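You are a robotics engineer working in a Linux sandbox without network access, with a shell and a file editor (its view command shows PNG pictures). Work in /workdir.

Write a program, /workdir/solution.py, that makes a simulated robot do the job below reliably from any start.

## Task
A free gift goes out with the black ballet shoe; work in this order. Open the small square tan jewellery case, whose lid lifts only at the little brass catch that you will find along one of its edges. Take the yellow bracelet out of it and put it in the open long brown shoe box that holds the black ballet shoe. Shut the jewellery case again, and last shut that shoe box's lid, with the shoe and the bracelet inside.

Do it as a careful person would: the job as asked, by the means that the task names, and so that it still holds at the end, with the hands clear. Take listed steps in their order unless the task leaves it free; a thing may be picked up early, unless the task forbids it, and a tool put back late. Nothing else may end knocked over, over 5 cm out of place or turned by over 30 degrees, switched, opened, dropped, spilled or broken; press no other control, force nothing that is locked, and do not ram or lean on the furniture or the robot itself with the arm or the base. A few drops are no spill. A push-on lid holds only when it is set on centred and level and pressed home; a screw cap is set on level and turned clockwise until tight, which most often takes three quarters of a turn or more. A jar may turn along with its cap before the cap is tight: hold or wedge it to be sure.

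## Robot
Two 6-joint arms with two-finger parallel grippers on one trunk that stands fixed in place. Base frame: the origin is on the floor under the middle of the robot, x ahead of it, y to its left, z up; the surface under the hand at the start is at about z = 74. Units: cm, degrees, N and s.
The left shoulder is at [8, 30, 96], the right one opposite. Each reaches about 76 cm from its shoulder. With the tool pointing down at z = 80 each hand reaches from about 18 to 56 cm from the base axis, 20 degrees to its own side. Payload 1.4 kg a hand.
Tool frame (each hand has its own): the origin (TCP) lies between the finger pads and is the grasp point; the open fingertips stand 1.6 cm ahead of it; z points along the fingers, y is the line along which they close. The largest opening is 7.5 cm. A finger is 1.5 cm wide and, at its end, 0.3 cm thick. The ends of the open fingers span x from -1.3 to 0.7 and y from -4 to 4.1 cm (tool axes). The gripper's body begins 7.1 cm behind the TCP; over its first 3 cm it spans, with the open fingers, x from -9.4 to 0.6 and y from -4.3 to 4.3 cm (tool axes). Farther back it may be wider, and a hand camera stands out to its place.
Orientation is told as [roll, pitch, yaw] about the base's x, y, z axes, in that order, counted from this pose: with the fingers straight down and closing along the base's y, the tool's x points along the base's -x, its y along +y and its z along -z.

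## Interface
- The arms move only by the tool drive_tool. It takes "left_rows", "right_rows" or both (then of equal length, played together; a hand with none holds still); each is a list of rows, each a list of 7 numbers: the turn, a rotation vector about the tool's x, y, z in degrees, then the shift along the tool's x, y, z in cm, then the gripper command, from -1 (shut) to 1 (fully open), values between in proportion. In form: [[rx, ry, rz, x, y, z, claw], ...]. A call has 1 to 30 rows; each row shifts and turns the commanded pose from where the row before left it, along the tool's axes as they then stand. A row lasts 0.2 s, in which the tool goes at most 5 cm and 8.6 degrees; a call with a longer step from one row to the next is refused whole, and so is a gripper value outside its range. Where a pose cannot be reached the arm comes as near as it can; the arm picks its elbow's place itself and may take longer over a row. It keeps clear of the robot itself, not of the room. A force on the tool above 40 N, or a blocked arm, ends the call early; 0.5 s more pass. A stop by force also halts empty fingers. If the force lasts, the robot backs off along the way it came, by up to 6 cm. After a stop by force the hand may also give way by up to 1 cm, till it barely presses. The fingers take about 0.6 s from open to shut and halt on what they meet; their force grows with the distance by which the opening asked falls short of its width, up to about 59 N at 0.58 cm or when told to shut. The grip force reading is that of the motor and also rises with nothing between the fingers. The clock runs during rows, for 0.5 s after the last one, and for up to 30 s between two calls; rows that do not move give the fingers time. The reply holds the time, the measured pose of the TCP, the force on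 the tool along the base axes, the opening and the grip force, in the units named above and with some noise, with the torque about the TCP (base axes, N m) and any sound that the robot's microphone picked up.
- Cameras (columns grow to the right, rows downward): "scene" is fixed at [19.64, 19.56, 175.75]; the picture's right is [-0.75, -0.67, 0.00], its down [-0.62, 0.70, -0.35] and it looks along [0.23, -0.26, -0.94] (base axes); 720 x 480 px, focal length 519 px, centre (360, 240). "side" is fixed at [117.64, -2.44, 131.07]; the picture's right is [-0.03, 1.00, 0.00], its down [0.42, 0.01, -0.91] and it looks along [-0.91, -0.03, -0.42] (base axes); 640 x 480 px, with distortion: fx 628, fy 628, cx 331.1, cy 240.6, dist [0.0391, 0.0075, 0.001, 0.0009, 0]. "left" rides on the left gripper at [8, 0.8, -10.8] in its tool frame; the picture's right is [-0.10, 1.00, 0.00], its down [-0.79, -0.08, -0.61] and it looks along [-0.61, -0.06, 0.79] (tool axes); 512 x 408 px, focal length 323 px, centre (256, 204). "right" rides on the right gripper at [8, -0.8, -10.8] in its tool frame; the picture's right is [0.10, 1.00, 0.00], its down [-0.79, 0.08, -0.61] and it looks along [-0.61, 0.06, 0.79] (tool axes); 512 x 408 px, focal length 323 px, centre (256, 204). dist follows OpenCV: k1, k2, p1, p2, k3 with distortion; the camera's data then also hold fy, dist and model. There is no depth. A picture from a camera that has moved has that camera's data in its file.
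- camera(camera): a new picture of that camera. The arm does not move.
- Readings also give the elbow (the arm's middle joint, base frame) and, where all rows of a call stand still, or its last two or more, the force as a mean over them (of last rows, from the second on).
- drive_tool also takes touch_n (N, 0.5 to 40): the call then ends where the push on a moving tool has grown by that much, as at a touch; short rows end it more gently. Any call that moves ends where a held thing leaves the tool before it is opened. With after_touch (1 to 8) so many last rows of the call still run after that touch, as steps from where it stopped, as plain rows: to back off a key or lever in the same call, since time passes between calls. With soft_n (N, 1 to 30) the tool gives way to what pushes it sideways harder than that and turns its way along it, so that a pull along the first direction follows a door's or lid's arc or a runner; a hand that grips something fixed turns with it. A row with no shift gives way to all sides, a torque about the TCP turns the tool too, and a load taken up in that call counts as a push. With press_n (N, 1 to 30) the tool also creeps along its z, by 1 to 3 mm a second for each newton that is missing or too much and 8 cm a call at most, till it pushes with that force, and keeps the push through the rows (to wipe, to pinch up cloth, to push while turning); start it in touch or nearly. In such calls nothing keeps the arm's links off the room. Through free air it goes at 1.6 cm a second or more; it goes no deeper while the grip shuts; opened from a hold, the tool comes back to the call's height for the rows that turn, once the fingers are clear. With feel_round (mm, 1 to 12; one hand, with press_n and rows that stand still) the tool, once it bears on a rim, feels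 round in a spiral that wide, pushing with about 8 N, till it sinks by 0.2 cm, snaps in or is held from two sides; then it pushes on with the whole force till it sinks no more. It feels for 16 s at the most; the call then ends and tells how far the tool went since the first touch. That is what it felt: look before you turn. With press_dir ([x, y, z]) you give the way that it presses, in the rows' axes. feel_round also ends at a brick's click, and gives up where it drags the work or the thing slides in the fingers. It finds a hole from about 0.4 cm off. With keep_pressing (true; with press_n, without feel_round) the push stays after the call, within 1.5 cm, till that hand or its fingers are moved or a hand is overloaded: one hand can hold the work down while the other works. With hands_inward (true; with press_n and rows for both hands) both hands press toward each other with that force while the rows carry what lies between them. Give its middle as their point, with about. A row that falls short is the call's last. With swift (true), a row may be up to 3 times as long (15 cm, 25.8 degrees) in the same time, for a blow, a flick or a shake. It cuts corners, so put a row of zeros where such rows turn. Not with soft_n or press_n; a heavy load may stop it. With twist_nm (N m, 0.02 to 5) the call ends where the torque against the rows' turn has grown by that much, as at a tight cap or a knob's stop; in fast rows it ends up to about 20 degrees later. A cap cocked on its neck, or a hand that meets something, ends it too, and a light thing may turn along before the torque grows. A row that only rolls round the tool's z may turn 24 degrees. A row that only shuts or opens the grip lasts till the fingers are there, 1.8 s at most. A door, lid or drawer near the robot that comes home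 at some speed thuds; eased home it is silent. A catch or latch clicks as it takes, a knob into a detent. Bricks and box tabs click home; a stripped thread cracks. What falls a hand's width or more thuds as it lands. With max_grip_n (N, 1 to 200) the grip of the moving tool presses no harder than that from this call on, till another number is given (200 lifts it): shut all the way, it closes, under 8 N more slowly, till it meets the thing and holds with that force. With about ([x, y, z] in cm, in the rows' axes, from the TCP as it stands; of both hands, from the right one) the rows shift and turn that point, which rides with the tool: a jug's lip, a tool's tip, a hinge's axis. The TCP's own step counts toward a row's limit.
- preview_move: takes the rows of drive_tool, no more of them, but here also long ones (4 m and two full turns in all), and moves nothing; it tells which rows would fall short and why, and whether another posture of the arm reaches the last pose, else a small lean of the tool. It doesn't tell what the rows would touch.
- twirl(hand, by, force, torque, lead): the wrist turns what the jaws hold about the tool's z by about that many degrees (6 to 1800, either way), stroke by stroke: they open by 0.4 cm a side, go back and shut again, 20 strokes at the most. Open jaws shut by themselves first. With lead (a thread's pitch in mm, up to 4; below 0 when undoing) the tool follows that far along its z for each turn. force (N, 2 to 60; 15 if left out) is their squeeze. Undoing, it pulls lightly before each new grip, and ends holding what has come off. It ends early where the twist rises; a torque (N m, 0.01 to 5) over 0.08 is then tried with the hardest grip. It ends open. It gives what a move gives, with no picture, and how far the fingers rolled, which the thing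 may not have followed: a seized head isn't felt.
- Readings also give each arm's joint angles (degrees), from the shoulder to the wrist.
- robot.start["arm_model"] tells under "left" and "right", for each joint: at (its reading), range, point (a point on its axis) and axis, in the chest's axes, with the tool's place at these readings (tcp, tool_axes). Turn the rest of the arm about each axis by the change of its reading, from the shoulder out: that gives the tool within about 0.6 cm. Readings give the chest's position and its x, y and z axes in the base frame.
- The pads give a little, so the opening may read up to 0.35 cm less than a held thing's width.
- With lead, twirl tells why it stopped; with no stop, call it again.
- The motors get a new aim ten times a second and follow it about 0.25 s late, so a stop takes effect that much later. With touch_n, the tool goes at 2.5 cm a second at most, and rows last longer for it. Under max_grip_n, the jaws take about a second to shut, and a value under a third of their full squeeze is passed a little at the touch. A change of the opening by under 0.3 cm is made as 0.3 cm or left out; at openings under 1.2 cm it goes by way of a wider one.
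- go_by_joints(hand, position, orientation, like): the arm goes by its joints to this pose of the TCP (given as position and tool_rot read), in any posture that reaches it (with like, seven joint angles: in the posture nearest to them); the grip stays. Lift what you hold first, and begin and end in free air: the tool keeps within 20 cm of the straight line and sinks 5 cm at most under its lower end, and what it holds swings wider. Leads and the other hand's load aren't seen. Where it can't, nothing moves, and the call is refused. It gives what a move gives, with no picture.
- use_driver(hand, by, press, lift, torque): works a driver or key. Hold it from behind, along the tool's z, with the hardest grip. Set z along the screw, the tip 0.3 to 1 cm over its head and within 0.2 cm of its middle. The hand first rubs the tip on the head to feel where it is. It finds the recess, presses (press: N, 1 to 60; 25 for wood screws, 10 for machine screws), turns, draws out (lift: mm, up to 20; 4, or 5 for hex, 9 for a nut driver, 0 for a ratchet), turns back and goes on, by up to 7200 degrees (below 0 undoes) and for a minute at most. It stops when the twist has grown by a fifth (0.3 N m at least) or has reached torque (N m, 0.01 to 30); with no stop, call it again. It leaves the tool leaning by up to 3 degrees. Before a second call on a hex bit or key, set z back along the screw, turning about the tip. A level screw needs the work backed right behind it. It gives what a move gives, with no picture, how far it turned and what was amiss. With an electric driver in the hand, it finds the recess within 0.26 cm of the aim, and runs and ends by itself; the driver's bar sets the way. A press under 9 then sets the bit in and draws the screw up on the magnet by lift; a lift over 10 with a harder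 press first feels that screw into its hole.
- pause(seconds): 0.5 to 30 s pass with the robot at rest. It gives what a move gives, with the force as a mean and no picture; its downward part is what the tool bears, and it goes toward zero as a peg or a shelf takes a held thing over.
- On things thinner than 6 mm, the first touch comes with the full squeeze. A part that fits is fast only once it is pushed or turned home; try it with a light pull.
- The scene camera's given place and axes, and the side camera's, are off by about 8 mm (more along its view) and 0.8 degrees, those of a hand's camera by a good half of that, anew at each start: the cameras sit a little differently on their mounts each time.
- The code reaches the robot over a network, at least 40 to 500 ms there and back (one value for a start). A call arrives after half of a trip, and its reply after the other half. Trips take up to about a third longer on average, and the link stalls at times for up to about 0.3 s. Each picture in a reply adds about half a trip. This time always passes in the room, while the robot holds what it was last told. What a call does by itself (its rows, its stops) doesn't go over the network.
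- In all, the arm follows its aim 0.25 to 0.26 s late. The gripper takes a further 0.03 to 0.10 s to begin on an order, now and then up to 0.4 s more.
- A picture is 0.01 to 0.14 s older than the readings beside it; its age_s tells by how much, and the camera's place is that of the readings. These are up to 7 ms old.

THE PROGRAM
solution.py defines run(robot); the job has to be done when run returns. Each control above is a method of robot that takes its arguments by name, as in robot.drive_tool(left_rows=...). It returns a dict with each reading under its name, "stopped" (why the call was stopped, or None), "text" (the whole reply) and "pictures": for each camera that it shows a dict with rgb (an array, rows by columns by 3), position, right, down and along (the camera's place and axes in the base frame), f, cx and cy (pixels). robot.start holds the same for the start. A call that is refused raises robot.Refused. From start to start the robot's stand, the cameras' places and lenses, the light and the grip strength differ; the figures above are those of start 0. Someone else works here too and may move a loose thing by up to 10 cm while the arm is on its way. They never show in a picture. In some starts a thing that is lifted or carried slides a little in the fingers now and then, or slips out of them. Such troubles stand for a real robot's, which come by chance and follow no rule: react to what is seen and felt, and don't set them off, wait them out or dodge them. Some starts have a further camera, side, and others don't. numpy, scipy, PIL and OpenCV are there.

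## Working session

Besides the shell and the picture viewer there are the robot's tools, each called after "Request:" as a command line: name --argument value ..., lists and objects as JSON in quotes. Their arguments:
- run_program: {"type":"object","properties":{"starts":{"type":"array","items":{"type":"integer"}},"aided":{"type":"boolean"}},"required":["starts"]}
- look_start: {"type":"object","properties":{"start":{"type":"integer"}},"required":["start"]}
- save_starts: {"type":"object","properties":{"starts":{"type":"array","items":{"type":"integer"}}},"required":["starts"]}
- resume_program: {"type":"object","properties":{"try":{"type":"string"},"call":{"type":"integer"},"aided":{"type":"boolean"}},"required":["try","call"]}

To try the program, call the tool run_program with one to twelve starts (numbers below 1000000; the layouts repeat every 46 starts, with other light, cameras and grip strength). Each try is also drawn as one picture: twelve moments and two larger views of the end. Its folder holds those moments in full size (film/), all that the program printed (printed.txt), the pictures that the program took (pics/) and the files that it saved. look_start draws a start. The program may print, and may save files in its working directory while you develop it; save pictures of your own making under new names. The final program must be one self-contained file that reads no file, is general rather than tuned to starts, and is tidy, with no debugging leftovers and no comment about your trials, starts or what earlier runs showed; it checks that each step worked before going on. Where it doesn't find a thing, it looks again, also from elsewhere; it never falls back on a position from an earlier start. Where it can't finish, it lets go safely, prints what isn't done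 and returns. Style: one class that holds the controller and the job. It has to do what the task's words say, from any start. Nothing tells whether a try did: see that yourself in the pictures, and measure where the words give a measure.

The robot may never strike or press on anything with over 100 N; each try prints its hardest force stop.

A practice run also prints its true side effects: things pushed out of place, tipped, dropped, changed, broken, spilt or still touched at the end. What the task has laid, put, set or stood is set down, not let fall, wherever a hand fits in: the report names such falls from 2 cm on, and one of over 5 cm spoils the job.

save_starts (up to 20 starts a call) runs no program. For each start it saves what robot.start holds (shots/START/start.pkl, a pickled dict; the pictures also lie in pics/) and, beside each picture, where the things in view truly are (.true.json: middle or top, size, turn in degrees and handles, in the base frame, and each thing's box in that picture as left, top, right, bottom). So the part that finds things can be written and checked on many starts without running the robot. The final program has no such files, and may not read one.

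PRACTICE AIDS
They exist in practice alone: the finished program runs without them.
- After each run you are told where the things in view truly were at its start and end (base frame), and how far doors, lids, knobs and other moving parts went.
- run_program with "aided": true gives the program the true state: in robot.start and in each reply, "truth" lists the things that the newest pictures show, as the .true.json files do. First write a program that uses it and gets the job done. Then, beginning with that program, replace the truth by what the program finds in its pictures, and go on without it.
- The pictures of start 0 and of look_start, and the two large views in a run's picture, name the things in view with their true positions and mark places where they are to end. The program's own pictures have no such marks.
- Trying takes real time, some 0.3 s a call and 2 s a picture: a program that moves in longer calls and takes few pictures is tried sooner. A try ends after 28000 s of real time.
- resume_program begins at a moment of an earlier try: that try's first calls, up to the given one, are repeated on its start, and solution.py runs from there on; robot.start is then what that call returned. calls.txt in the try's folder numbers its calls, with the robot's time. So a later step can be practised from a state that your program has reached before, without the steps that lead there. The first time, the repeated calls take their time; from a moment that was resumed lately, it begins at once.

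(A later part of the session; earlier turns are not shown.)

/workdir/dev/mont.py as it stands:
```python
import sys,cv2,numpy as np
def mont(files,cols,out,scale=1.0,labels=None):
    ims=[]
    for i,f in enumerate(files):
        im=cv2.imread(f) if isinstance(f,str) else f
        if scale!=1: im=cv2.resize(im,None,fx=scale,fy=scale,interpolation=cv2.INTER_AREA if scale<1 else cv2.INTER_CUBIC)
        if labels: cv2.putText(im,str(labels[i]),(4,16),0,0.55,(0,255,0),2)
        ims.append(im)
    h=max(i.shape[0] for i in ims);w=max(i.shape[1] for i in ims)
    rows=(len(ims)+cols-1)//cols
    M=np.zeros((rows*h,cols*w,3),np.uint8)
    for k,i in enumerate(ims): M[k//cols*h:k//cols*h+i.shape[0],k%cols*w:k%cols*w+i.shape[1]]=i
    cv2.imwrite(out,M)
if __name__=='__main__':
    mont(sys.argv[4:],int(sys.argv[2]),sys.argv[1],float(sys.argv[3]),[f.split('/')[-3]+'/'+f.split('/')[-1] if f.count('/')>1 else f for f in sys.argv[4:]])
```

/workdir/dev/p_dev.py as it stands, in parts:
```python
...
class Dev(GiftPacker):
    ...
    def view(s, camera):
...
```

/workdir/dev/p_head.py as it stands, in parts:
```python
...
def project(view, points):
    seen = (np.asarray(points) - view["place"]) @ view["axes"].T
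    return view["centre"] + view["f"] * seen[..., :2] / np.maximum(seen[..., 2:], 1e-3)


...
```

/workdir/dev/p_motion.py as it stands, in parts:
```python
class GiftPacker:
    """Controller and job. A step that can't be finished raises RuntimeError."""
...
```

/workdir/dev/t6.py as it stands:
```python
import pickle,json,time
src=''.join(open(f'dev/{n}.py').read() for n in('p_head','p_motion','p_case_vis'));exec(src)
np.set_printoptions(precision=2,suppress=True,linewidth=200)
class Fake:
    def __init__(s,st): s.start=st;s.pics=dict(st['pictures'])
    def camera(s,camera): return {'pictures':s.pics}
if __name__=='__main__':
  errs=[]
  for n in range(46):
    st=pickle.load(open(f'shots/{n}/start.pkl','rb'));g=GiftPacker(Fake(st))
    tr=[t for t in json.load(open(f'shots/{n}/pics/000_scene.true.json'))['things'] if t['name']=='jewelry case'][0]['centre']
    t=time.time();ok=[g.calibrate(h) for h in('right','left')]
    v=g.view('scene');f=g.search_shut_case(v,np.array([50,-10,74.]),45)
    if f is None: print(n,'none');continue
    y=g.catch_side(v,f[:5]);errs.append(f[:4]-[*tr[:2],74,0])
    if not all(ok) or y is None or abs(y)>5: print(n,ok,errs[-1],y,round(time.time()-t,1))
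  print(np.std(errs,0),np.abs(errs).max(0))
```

```bash
cd /workdir; cut -c1-230 runs/006_start1/printed.txt | head -130
```

```text
 VIEW 1 #1 right [('case lid', [48.0, -20.1, 78.0], -0.0, None), ('box lid', [41.0, 6.4, 90.6], 120.0, None), ('case', [48.0, -20.0, 75.4], 0, 0.0), ('box', [41.1, 16.3, 79.1], 0, -96.0)]
  -> calibrate True
 VIEW 2 #2 left [('case lid', [48.0, -20.1, 78.0], -0.0, None), ('box lid', [41.0, 6.4, 90.6], 120.0, None), ('case', [48.0, -20.0, 75.4], 0, 0.0), ('box', [41.1, 16.3, 79.1], 0, -96.0)]
  -> calibrate True
  #3 t1.8 l p [30.66 30.02 96.36] err [-0.07  0.   -0.47] [-0.1  0.9  0. ] F [1.1, 0.4, -2.7] w 7.5 0.0 
  #4 t3.3 l p [ 29.72  17.33 101.02] err [-0.09  0.12 -0.51] [-0.1  0.6 -0. ] F [-1.8, 1.6, -3.4] w 7.5 0.0 
 VIEW 3 #5 left [('case lid', [48.0, -20.1, 78.0], -0.0, None), ('box lid', [41.0, 6.4, 90.6], 120.0, None), ('case', [48.0, -20.0, 75.4], 0, 0.0), ('box', [41.1, 16.3, 79.1], 0, -96.0)]
  #6 t4.8 l p [ 22.49  18.15 103.63] err [ 0.18 -0.12  0.24] [-0.7 -0.2 -0. ] F [-0.3, 1.9, -0.1] w 7.5 0.0 
 VIEW 4 #7 left [('case lid', [48.0, -20.1, 78.0], -0.0, None), ('box lid', [41.0, 6.4, 90.6], 120.0, None), ('case', [48.0, -20.0, 75.4], 0, 0.0), ('box', [41.1, 16.3, 79.1], 0, -96.0)]
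  #8 t7.2 l p [39.97 15.92 97.89] err [-0.11 -0.03  0.27] [ 0.5 -0.3  0.3] F [-7.7, 3.2, -3.7] w 7.5 0.0 
 VIEW 5 #9 left [('case lid', [48.0, -20.1, 78.0], -0.0, None), ('box lid', [41.0, 6.4, 90.6], 120.0, None), ('case', [48.0, -20.0, 75.4], 0, 0.0), ('box', [41.1, 16.3, 79.1], 0, -96.0)]
  #10 t9.7 l p [ 34.41  24.32 101.46] err [ 0.14 -0.12 -0.07] [0.2 0.3 0.1] F [4.1, -2.0, 2.0] w 7.5 0.0 
 VIEW 6 #11 left [('case lid', [48.0, -20.1, 78.0], -0.0, None), ('box lid', [41.0, 6.4, 90.6], 120.0, None), ('case', [48.0, -20.0, 75.4], 0, 0.0), ('box', [41.1, 16.3, 79.1], 0, -96.0)]
  #12 t11.3 l p [ 37.88  26.24 101.43] err [ 0.08  0.05 -0.1 ] [ 0.3 -0.1  0.2] F [-7.0, -0.2, -4.9] w 7.5 0.0 
 VIEW 7 #13 left [('case lid', [48.0, -20.1, 78.0], -0.0, None), ('box lid', [41.0, 6.4, 90.6], 120.0, None), ('case', [48.0, -20.0, 75.4], 0, 0.0), ('box', [41.1, 16.3, 79.1], 0, -96.0)]
  #14 t16.0 l p [30.76 29.86 96.83] err [ 0.03 -0.16  0.  ] [-0.3  0.3 -0.6] F [1.7, -0.3, 1.2] w 7.5 0.2 
== find_case
 VIEW 8 #15 scene [('case lid', [48.0, -20.1, 78.0], -0.0, None), ('box lid', [41.0, 6.4, 90.6], 120.0, None), ('case', [48.0, -20.0, 75.4], 0, 0.0), ('box', [41.1, 16.3, 79.1], 0, -96.0)]
  -> fit_case (array([ 48.63, -19.57,  74.05,  -0.2 ,   0.  ,   0.  ,   0.  ]), np.float64(0.9166666666666666))
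  -> fit_case (array([34.01,  7.77, 73.91, -5.61,  0.  ,  0.  ,  0.  ]), np.float64(0.5949367088607594))
  -> fit_case (array([72.54, 24.  , 73.99,  4.03, -0.  ,  0.  ,  0.  ]), np.float64(0.4666666666666667))
  -> fit_case (array([40.02,  7.21, 73.97, -4.91,  0.  ,  0.  ,  0.  ]), np.float64(0.46153846153846156))
  #16 t19.6 r p [ 49.76 -25.86  93.84] err [ 0.05 -0.1   0.22] [ 0.3 -0.6 -0.2] F [-2.2, -0.4, 0.2] w 7.5 0.1 
 VIEW 9 #17 right [('case lid', [48.0, -20.1, 78.0], -0.0, None), ('box lid', [41.0, 6.4, 90.6], 120.0, None), ('case', [48.0, -20.0, 75.4], 0, 0.0), ('box', [41.1, 16.3, 79.1], 0, -96.0)]
  -> fit_case (array([ 48.07, -20.43,  74.15,  -2.77,   0.  ,  -1.74,  -2.52]), np.float64(0.9908256880733946))
  -> catch_side -2.7683110933313344
== lift_by_catch
  #18 t21.7 r p [ 47.49 -29.7   86.15] err [-0.13  0.04  0.38] [-0.5 -0.3 -0.1] F [-5.2, 2.5, 0.7] w 5.0 0.0 
  #19 t22.7 r p [ 47.52 -28.39  81.71] err [-0.17 -0.14  0.44] [-0.5 -0.8 -0.1] F [-4.5, -0.1, 2.0] w 5.0 0.1 
   settle 2 [ 0.18 -0.03  0.02]
 VIEW 10 #22 right [('case lid', [48.0, -20.1, 78.0], -0.0, None), ('box lid', [41.0, 6.4, 90.6], 120.0, None), ('case', [48.0, -20.0, 75.4], 0, 0.0), ('box', [41.1, 16.3, 79.1], 0, -96.0)]
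  -> fit_case (array([ 48.28, -20.17,  74.22,  -2.38,   0.  ,  -2.28,  -0.97]), np.float64(0.9652173913043478))
  -> track_case True
  #23 t25.5 r p [ 48.25 -27.92  78.73] err [ 0.28 -0.23  0.59] [-0.7 -0.9 -0.2] F [-0.1, -0.8, 1.9] w 5.0 0.2 
   settle 5 [-0.11  0.09 -0.27]
 VIEW 11 #29 right [('case lid', [48.0, -20.1, 78.0], -0.0, None), ('bracelet', [48.0, -20.0, 74.9], 0, -90.0), ('box lid', [41.0, 6.4, 90.6], 120.0, None), ('case', [48.0, -20.0, 75.4], 0, 0.0), ('box', [41.1, 16.3, 79.1], 0, -96
  -> fit_case (array([ 48.25, -20.1 ,  74.36,  -2.29,  -0.  ,   0.32,  -0.16]), np.float64(0.9074074074074074))
  -> track_case True
  #30 t30.2 r p [ 47.88 -26.54  77.54] err [-0.11 -0.12 -0.44] [ 0.2  0.3 -0.3] F [8.5, -2.8, -1.8] w 5.0 0.1 
   settle 5 [ 0.12 -0.01  0.06]
  #36 t37.5 r p [ 48.01 -26.4   78.12] err [-0.19 -0.2  -0.42] [-0.3  0.4 -0.2] F [2.2, -1.4, 0.6] w 2.58 14.4 
  #37 t42.5 r p [ 48.06 -20.79  86.99] err [-0.17  0.01  0.02] [ 0.6  0.2 -0.3] F [-10.8, -5.5, -2.2] w 2.58 14.2 
  #38 t44.1 r p [ 48.17 -20.72  87.08] err [-0.06  0.08  0.11] [ 0.5 -0.  -0.1] F [-5.4, -3.2, -1.2] w 4.98 0.1 
  #39 t45.2 r p [ 48.17 -25.43  90.25] err [ 0.14  0.36 -0.72] [ 0.3  0.6 -0.3] F [9.6, 4.1, 1.4] w 4.98 0.1 
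== check_case
  #40 t46.6 r p [ 49.04 -29.18  92.04] err [ 0.08 -0.04 -0.56] [-0.5  0.6 -0.2] F [9.8, 0.0, 0.7] w 7.49 0.1 
 VIEW 12 #41 right [('case lid', [48.2, -16.5, 81.7], 57.2, None), ('bracelet', [48.3, -19.8, 74.9], 0, -89.0), ('box lid', [41.0, 6.4, 90.6], 120.0, None), ('case', [48.3, -19.7, 75.4], 0, 1.0), ('box', [41.1, 16.3, 79.1], 0, -96
  -> fit_case (array([ 48.67, -19.65,  74.  ,  -1.66, -10.35,   2.59,   0.41]), np.float64(0.728))
  -> fit_case (array([ 48.64, -19.08,  72.84,  -1.77,  -1.15,   2.5 ,   0.64]), np.float64(0.7474747474747475))
  -> fit_case (array([ 48.6 , -20.15,  73.98,  -1.8 ,  58.66,   1.13,   0.71]), np.float64(0.8176795580110497))
  -> fit_case (array([ 48.6 , -20.16,  73.97,  -1.8 ,  58.71,   1.07,   0.71]), np.float64(0.8287292817679558))
  -> fit_case (array([ 48.64, -20.1 ,  73.97,  -1.73,  68.7 ,   1.26,   0.54]), np.float64(0.518324607329843))
  -> track_case True
== push_case_open
  #42 t49.7 r p [ 48.28 -26.32  88.42] err [-0.12  0.09  0.17] [-0.3  0.2 -0. ] F [-8.0, 3.6, -1.1] w 3.57 0.1 
  #43 t51.0 r p [ 48.83 -23.67  84.31] err [ 0.34 -0.25  0.56] [-0.5 -0.7  0.1] F [2.4, -0.8, 0.7] w 1.77 0.2 
  #44 t54.8 r p [ 48.7  -15.03  85.18] err [-0.06 -0.14 -0.44] [ 0.1  1.  -0.1] F [3.0, -1.7, -0.5] w 0.0 0.0 
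  #45 t55.9 r p [ 48.32 -18.82  87.64] err [-0.31  0.19 -0.99] [-0.4  1.4 -0. ] F [-3.7, 1.8, -2.9] w 0.0 0.2 
== check_case
  #46 t58.1 r p [ 49.35 -26.43  93.83] err [-0.13 -0.05  0.3 ] [ 0.4 -0.3 -0.1] F [-8.6, -1.4, -2.9] w 7.5 0.1 
 VIEW 13 #47 right [('case lid', [48.1, -12.9, 81.7], 97.5, None), ('bracelet', [48.3, -19.7, 74.9], 0, -89.0), ('box lid', [41.0, 6.4, 90.6], 120.0, None), ('case', [48.3, -19.7, 75.4], 0, 1.0), ('box', [41.1, 16.3, 79.1], 0, -96
  -> fit_case (array([ 48.41, -19.87,  73.55,  -1.46,  -7.71,   0.98,   0.2 ]), np.float64(0.8859649122807017))
  -> fit_case (array([ 48.35, -20.01,  73.28,  -1.49,  -5.62,   0.37,   0.37]), np.float64(0.8857142857142857))
  -> fit_case (array([ 48.42, -20.01,  73.77,  -1.49,  19.42,   0.81,   0.11]), np.float64(0.5909090909090909))
  -> fit_case (array([ 48.38, -20.11,  73.9 ,  -1.68,  98.61,   0.63,   0.32]), np.float64(0.8492462311557789))
  -> fit_case (array([ 48.38, -20.12,  73.9 ,  -1.69,  98.65,   0.6 ,   0.33]), np.float64(0.8492462311557789))
  -> track_case True
== lift_by_catch
  #48 t60.5 r p [ 48.38 -29.16  85.7 ] err [0.21 0.03 0.53] [-0.5 -0.5 -0.1] F [3.3, -0.6, 2.0] w 5.09 0.0 
  #49 t61.4 r p [ 48.61 -27.79  81.1 ] err [ 0.4  -0.1   0.43] [-0.7 -0.9 -0. ] F [2.1, -0.9, 1.6] w 5.09 0.1 
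   settle 1 [ 0.11 -0.03 -0.01]
 VIEW 14 #51 right [('case lid', [48.1, -12.9, 81.7], 97.5, None), ('bracelet', [48.3, -19.7, 74.9], 0, -89.0), ('box lid', [41.0, 6.4, 90.6], 120.0, None), ('case', [48.3, -19.7, 75.4], 0, 1.0), ('box', [41.1, 16.3, 79.1], 0, -96
  -> fit_case (array([ 48.92, -18.43,  73.87,  -1.14,  -0.  ,   2.22,  -0.84]), np.float64(0.8440366972477065))
  -> track_case True
  #52 t63.3 r p [ 49.   -25.83  78.3 ] err [0.23 0.12 0.51] [ 0.6 -0.6  0.1] F [-2.9, 0.0, 0.8] w 5.09 0.1 
   settle 5 [0.13 0.01 0.25]
 VIEW 15 #58 right [('case lid', [48.1, -12.9, 81.7], 97.6, None), ('bracelet', [48.3, -19.7, 74.9], 0, -89.0), ('box lid', [41.0, 6.4, 90.6], 120.0, None), ('case', [48.3, -19.7, 75.4], 0, 1.0), ('box', [41.1, 16.3, 79.1], 0, -96
  -> fit_case (array([ 48.42, -19.49,  74.41,  -0.21,  -0.  ,   3.11,  -0.33]), np.float64(0.8416666666666667))
  -> track_case True
  #59 t68.0 r p [ 48.79 -25.85  78.13] err [ 0.39 -0.03  0.1 ] [ 0.7 -0.4 -0.5] F [3.4, -0.4, -0.3] w 5.09 0.2 
   settle 5 [-0.19 -0.    0.15]
  #65 t76.7 r p [ 48.49 -25.73  78.09] err [ 0.39 -0.08  0.5 ] [ 0.  -0.7 -0.5] F [3.3, -0.5, 1.4] w 0.0 0.0 
  #66 t78.3 r p [ 48.25 -25.69  78.12] err [ 0.15 -0.04  0.53] [ 0.1 -0.2 -0.4] F [-0.8, -0.1, 1.9] w 5.02 0.1 
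  #67 t79.5 r p [ 47.64 -30.27  80.81] err [-0.44  0.38 -0.78] [0.3 1.4 0.1] F [0.9, 0.7, -2.2] w 5.02 0.0 
== check_case
  #68 t81.1 r p [ 49.12 -28.48  91.77] err [-0.34  0.02 -0.88] [0.3 1.3 0.2] F [5.0, -1.4, -1.4] w 7.5 0.1 
 VIEW 16 #69 right [('case lid', [48.1, -12.7, 81.7], 97.7, None), ('bracelet', [48.4, -19.6, 74.9], 0, -88.0), ('box lid', [41.0, 6.4, 90.6], 120.0, None), ('case', [48.5, -19.5, 75.4], 0, 3.0), ('box', [41.1, 16.3, 79.1], 0, -96
  -> fit_case (array([ 48.78, -18.58,  74.41,   0.51,  -9.96,  -1.49,   0.57]), np.float64(0.8951612903225806))
  -> fit_case (array([ 48.77, -18.59,  74.31,   0.53,  -9.32,  -1.66,   0.59]), np.float64(0.8956521739130435))
  -> fit_case (array([ 48.76, -18.41,  74.62,   0.28,  28.52,  -0.63,   0.69]), np.float64(0.7606837606837606))
  -> fit_case (array([ 48.66, -19.31,  74.43,   0.09,  97.43,  -3.6 ,   1.1 ]), np.float64(0.87))
  -> fit_case (array([ 48.66, -19.32,  74.42,   0.09,  97.53,  -3.64,   1.1 ]), np.float64(0.865))
  -> track_case True
== lift_by_catch
  #70 t83.4 r p [ 48.82 -27.84  86.41] err [-0.04  0.07  0.48] [-0.3 -0.5 -0.1] F [1.0, -0.6, 1.2] w 5.09 0.0 
  #71 t84.3 r p [ 49.03 -26.61  82.17] err [ 0.18 -0.2   0.74] [-0.5 -0.7  0.1] F [0.2, -1.6, 2.5] w 5.09 0.1 
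   settle 1 [ 0.   -0.08 -0.02]
 VIEW 17 #73 right [('case lid', [48.1, -12.7, 81.7], 97.7, None), ('bracelet', [48.4, -19.6, 74.9], 0, -88.0), ('box lid', [41.0, 6.4, 90.6], 120.0, None), ('case', [48.5, -19.5, 75.4], 0, 3.0), ('box', [41.1, 16.3, 79.1], 0, -96
  -> fit_case (array([ 48.67, -18.98,  74.47,   0.51,  -0.  ,   0.77,  -0.19]), np.float64(0.8099173553719008))
  -> track_case True
  #74 t86.1 r p [ 48.9  -26.53  78.73] err [ 0.17 -0.02  0.34] [ 0.2 -0.5  0. ] F [5.3, -1.5, -0.9] w 5.09 0.0 
   settle 2 [-0.07  0.07  0.05]
 VIEW 18 #77 right [('case lid', [48.1, -12.7, 81.7], 97.7, None), ('bracelet', [48.4, -19.6, 74.9], 0, -88.0), ('box lid', [41.0, 6.4, 90.6], 120.0, None), ('case', [48.5, -19.5, 75.4], 0, 3.0), ('box', [41.1, 16.3, 79.1], 0, -96
  -> fit_case (array([ 48.59, -19.3 ,  74.56,   0.99,  -0.  ,   0.98,  -0.26]), np.float64(0.8771929824561403))
  -> track_case True
  #78 t88.6 r p [ 48.75 -25.64  78.46] err [ 0.05 -0.01  0.28] [ 0.5 -0.  -0.1] F [3.5, -1.7, 0.2] w 5.09 0.1 
   settle 3 [0.09 0.07 0.01]
  #82 t95.7 r p [ 48.76 -25.57  78.11] err [0.29 0.09 0.43] [ 0.2 -0.6 -0.3] F [-0.1, 0.0, 1.3] w 0.0 0.4 
  #83 t97.5 r p [ 48.68 -25.59  78.11] err [0.21 0.07 0.43] [ 0.2 -0.5 -0.3] F [1.1, -0.2, 1.6] w 5.02 0.1 
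  #84 t98.7 r p [ 48.02 -30.28  80.9 ] err [-0.54  0.38 -0.78] [ 0.6  1.3 -0.3] F [3.4, 0.4, -2.2] w 5.02 0.1 
== check_case
  #85 t100.5 r p [ 49.84 -28.03  92.05] err [ 0.01  0.25 -0.74] [0.3 1.1 0.3] F [-6.2, -1.7, -4.1] w 7.5 0.0 
 VIEW 19 #86 right [('case lid', [48.1, -12.5, 81.7], 97.7, None), ('bracelet', [48.3, -19.5, 74.9], 0, -88.0), ('box lid', [41.0, 6.4, 90.6], 120.0, None), ('case', [48.4, -19.4, 75.4], 0, 3.0), ('box', [41.1, 16.3, 79.1], 0, -96
  -> fit_case (array([ 48.8 , -18.44,  74.32,   0.43,  -9.79,  -1.7 ,   0.24]), np.float64(0.8934426229508197))
  -> fit_case (array([ 48.79, -18.44,  74.29,   0.39,  -9.53,  -1.75,   0.29]), np.float64(0.8991596638655462))
  -> fit_case (array([ 48.69, -18.83,  74.4 ,   0.02,  82.69,  -2.73,   0.75]), np.float64(0.6230366492146597))
  -> fit_case (array([ 48.62, -19.06,  74.46,  -0.07,  97.34,  -3.31,   1.  ]), np.float64(0.875))
  -> fit_case (array([ 48.63, -19.07,  74.45,  -0.04,  97.49,  -3.35,   0.97]), np.float64(0.87))
  -> track_case True
== lift_by_catch
  #87 t102.7 r p [ 48.74 -27.59  85.68] err [-0.11  0.17 -0.23] [-0.3  0.6 -0. ] F [9.2, -1.5, -0.4] w 5.09 0.0 
  #88 t103.6 r p [ 49.12 -26.38  82.2 ] err [ 0.28 -0.12  0.79] [-0.6 -1.2 -0.1] F [0.5, -1.0, 2.2] w 5.09 0.0 
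   settle 2 [-0.14  0.01 -0.14]
 VIEW 20 #91 right [('case lid', [48.1, -12.5, 81.7], 97.7, None), ('bracelet', [48.3, -19.5, 74.9], 0, -88.0), ('box lid', [41.0, 6.4, 90.6], 120.0, None), ('case', [48.4, -19.4, 75.4], 0, 3.0), ('box', [41.1, 16.3, 79.1], 0, -96
  -> fit_case (array([ 48.61, -18.89,  74.5 ,   0.88,  -0.  ,   0.99,  -0.27]), np.float64(0.7983870967741935))
  -> track_case True
  #92 t106.1 r p [ 48.98 -26.37  79.12] err [0.26 0.04 0.7 ] [ 0.4 -0.5 -0.2] F [1.8, -0.8, 2.1] w 5.09 0.1 
   settle 2 [0.09 0.   0.05]
 VIEW 21 #95 right [('case lid', [48.1, -12.5, 81.7], 97.7, None), ('bracelet', [48.3, -19.5, 74.9], 0, -88.0), ('box lid', [41.0, 6.4, 90.6], 120.0, None), ('case', [48.4, -19.4, 75.4], 0, 3.0), ('box', [41.1, 16.3, 79.1], 0, -96
  -> fit_case (array([ 48.59, -19.11,  74.54,   0.96,  -0.  ,   0.81,   0.16]), np.float64(0.8839285714285714))
```

```bash
cd /workdir; cat > dev/vv.py <<'EOF'
# usage: vv.py run out cols scale k...   montage of saved views
import sys,glob,pickle,cv2,numpy as np
from mont import mont
run=glob.glob(f'/workdir/runs/{int(sys.argv[1]):03d}_*')[0]
ks=sys.argv[5:]
fs=[glob.glob(f'{run}/v{int(k):02d}_*.pkl')[0] for k in ks] if ks else sorted(glob.glob(f'{run}/v*.pkl'))
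ims=[np.ascontiguousarray(pickle.load(open(f,'rb'))['rgb'][:,:,::-1]) for f in fs]
mont(ims,int(sys.argv[3]),sys.argv[2],float(sys.argv[4]),[f.split('/')[-1][:-4] for f in fs])
EOF
python3 dev/vv.py 6 dev/m1.png 3 1 3 4 5 6 7 9; ls runs/006_start1
```

```text
calls.txt
film
film.png
pics
printed.txt
solution.py
v01_right.pkl
v02_left.pkl
v03_left.pkl
v04_left.pkl
v05_left.pkl
v06_left.pkl
v07_left.pkl
v08_scene.pkl
v09_right.pkl
v10_right.pkl
v11_right.pkl
v12_right.pkl
v13_right.pkl
v14_right.pkl
v15_right.pkl
v16_right.pkl
v17_right.pkl
v18_right.pkl
v19_right.pkl
v20_right.pkl
v21_right.pkl
v22_right.pkl
v23_right.pkl
v24_right.pkl
v25_right.pkl
v26_right.pkl
v27_right.pkl
v28_right.pkl
```

View /workdir/dev/m1.png

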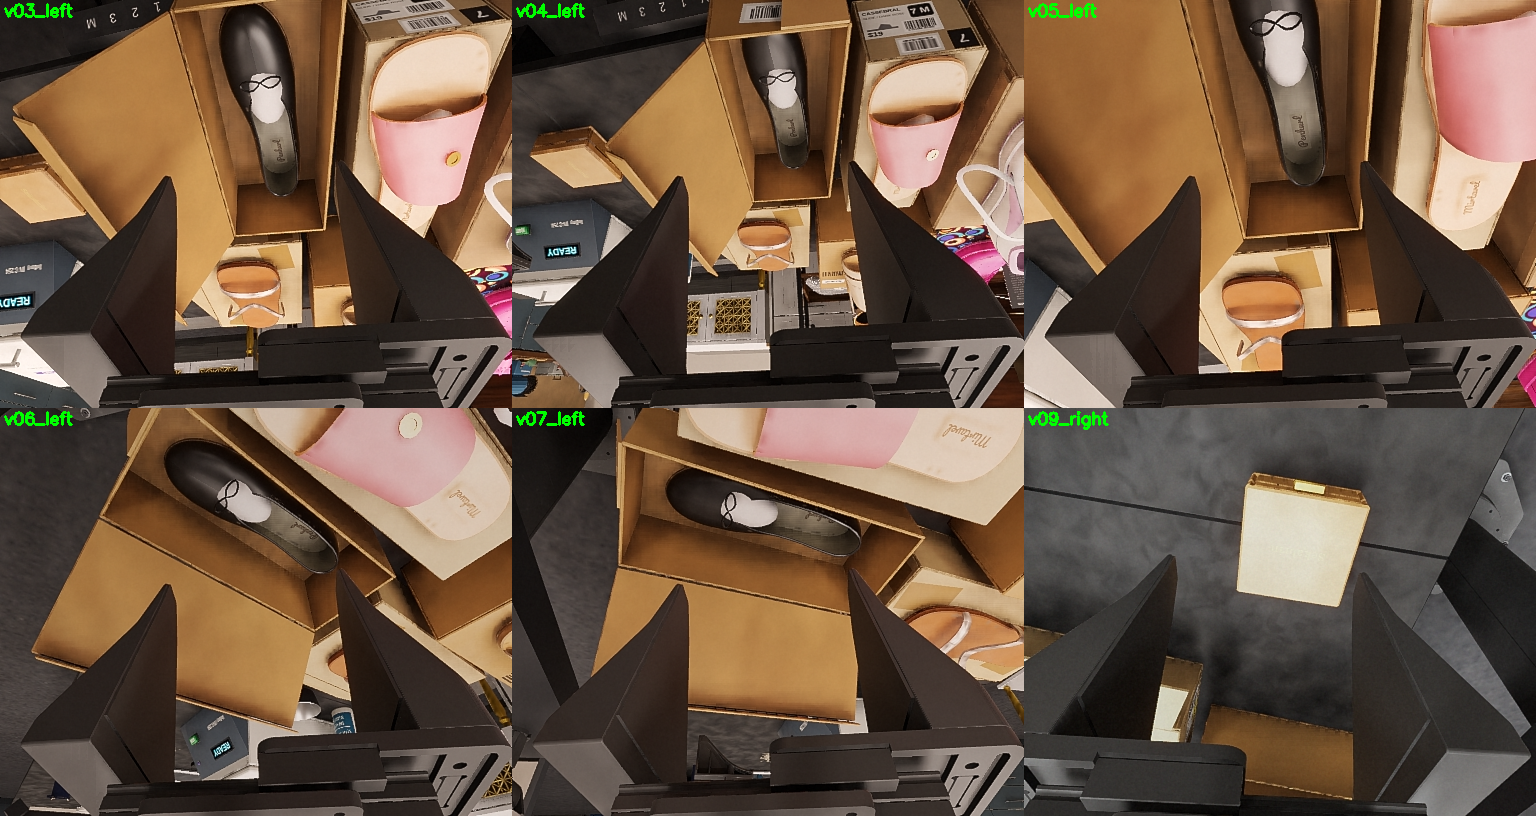

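```bash
cd /workdir; python3 dev/vv.py 6 dev/m2.png 3 1 10 11 12 13 14 16; cat runs/006_start1/calls.txt | sed -n 40,50p | cut -c1-250
```

```text
40 46.6 s drive_tool
41 46.6 s camera
42 49.7 s drive_tool
43 51.0 s drive_tool
44 54.8 s drive_tool
45 55.9 s drive_tool
46 58.1 s drive_tool
47 58.1 s camera
48 60.5 s drive_tool
49 61.4 s drive_tool
50 62.2 s drive_tool
```

View /workdir/dev/m2.png

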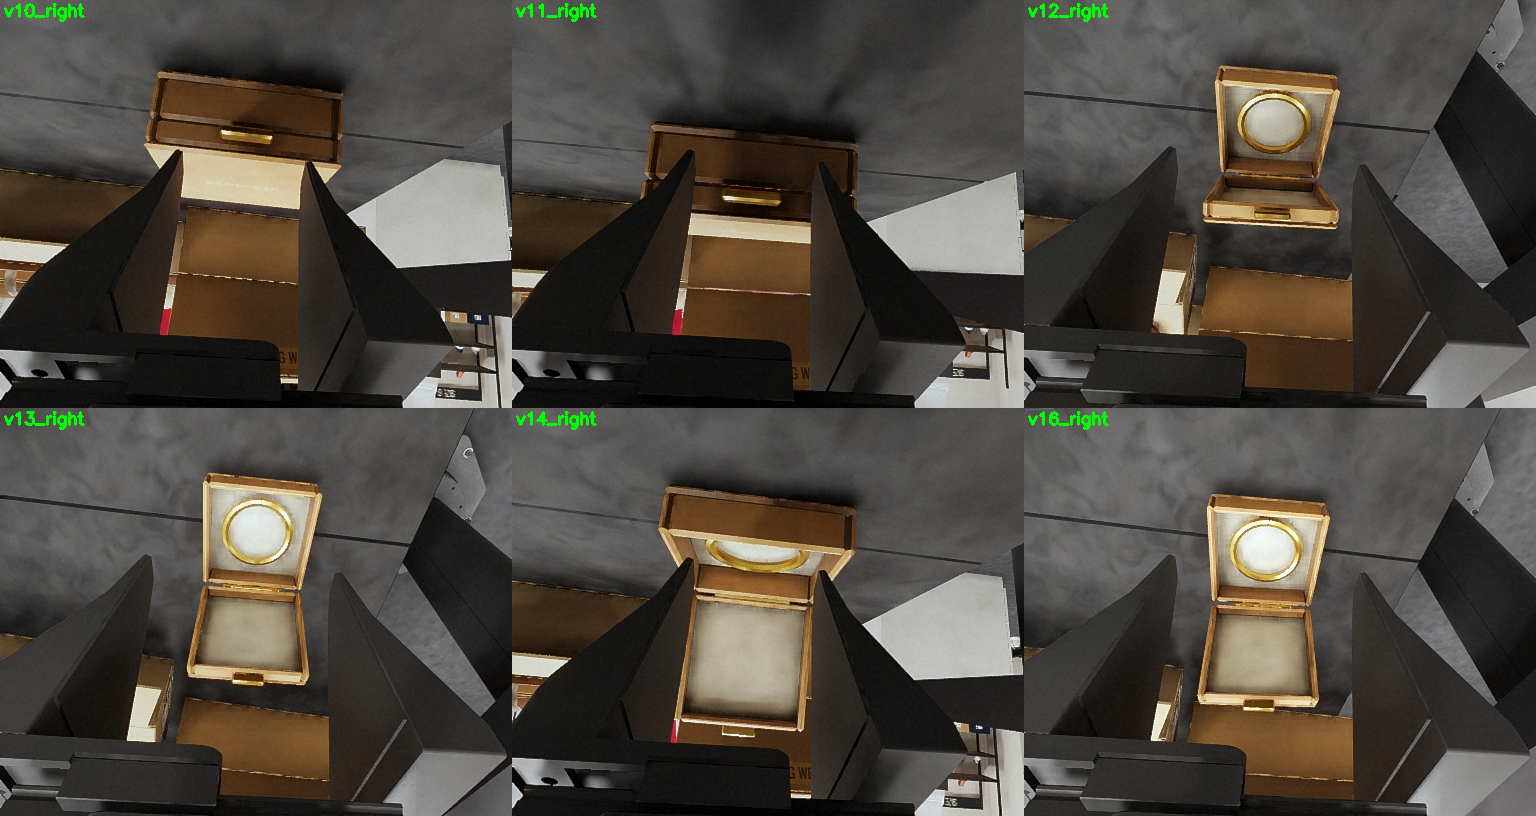

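```bash
cd /workdir; cat > dev/t8.py <<'EOF'
exec(open('/workdir/dev/t6.py').read().split("if __name__")[0])
from mont import mont
ims=[]
for n in range(46):
    st=pickle.load(open(f'shots/{n}/start.pkl','rb'));g=GiftPacker(Fake(st))
    tr=[t for t in json.load(open(f'shots/{n}/pics/000_scene.true.json'))['things'] if t['name']=='long shoe box' and 'centre' in t][0]['centre']
    v=g.view('scene');u=project(v,np.array(tr)+[0,-3,5]).astype(int)
    im=cv2.copyMakeBorder(np.ascontiguousarray(st['pictures']['scene']['rgb'][:,:,::-1]),200,200,200,200,0)
    ims.append(im[u[1]+200-130:u[1]+200+130,u[0]+200-120:u[0]+200+120].copy())
mont(ims,8,'dev/m1.png',1,list(range(46)))
EOF
python3 dev/t8.py
```

```text
(no output)
```

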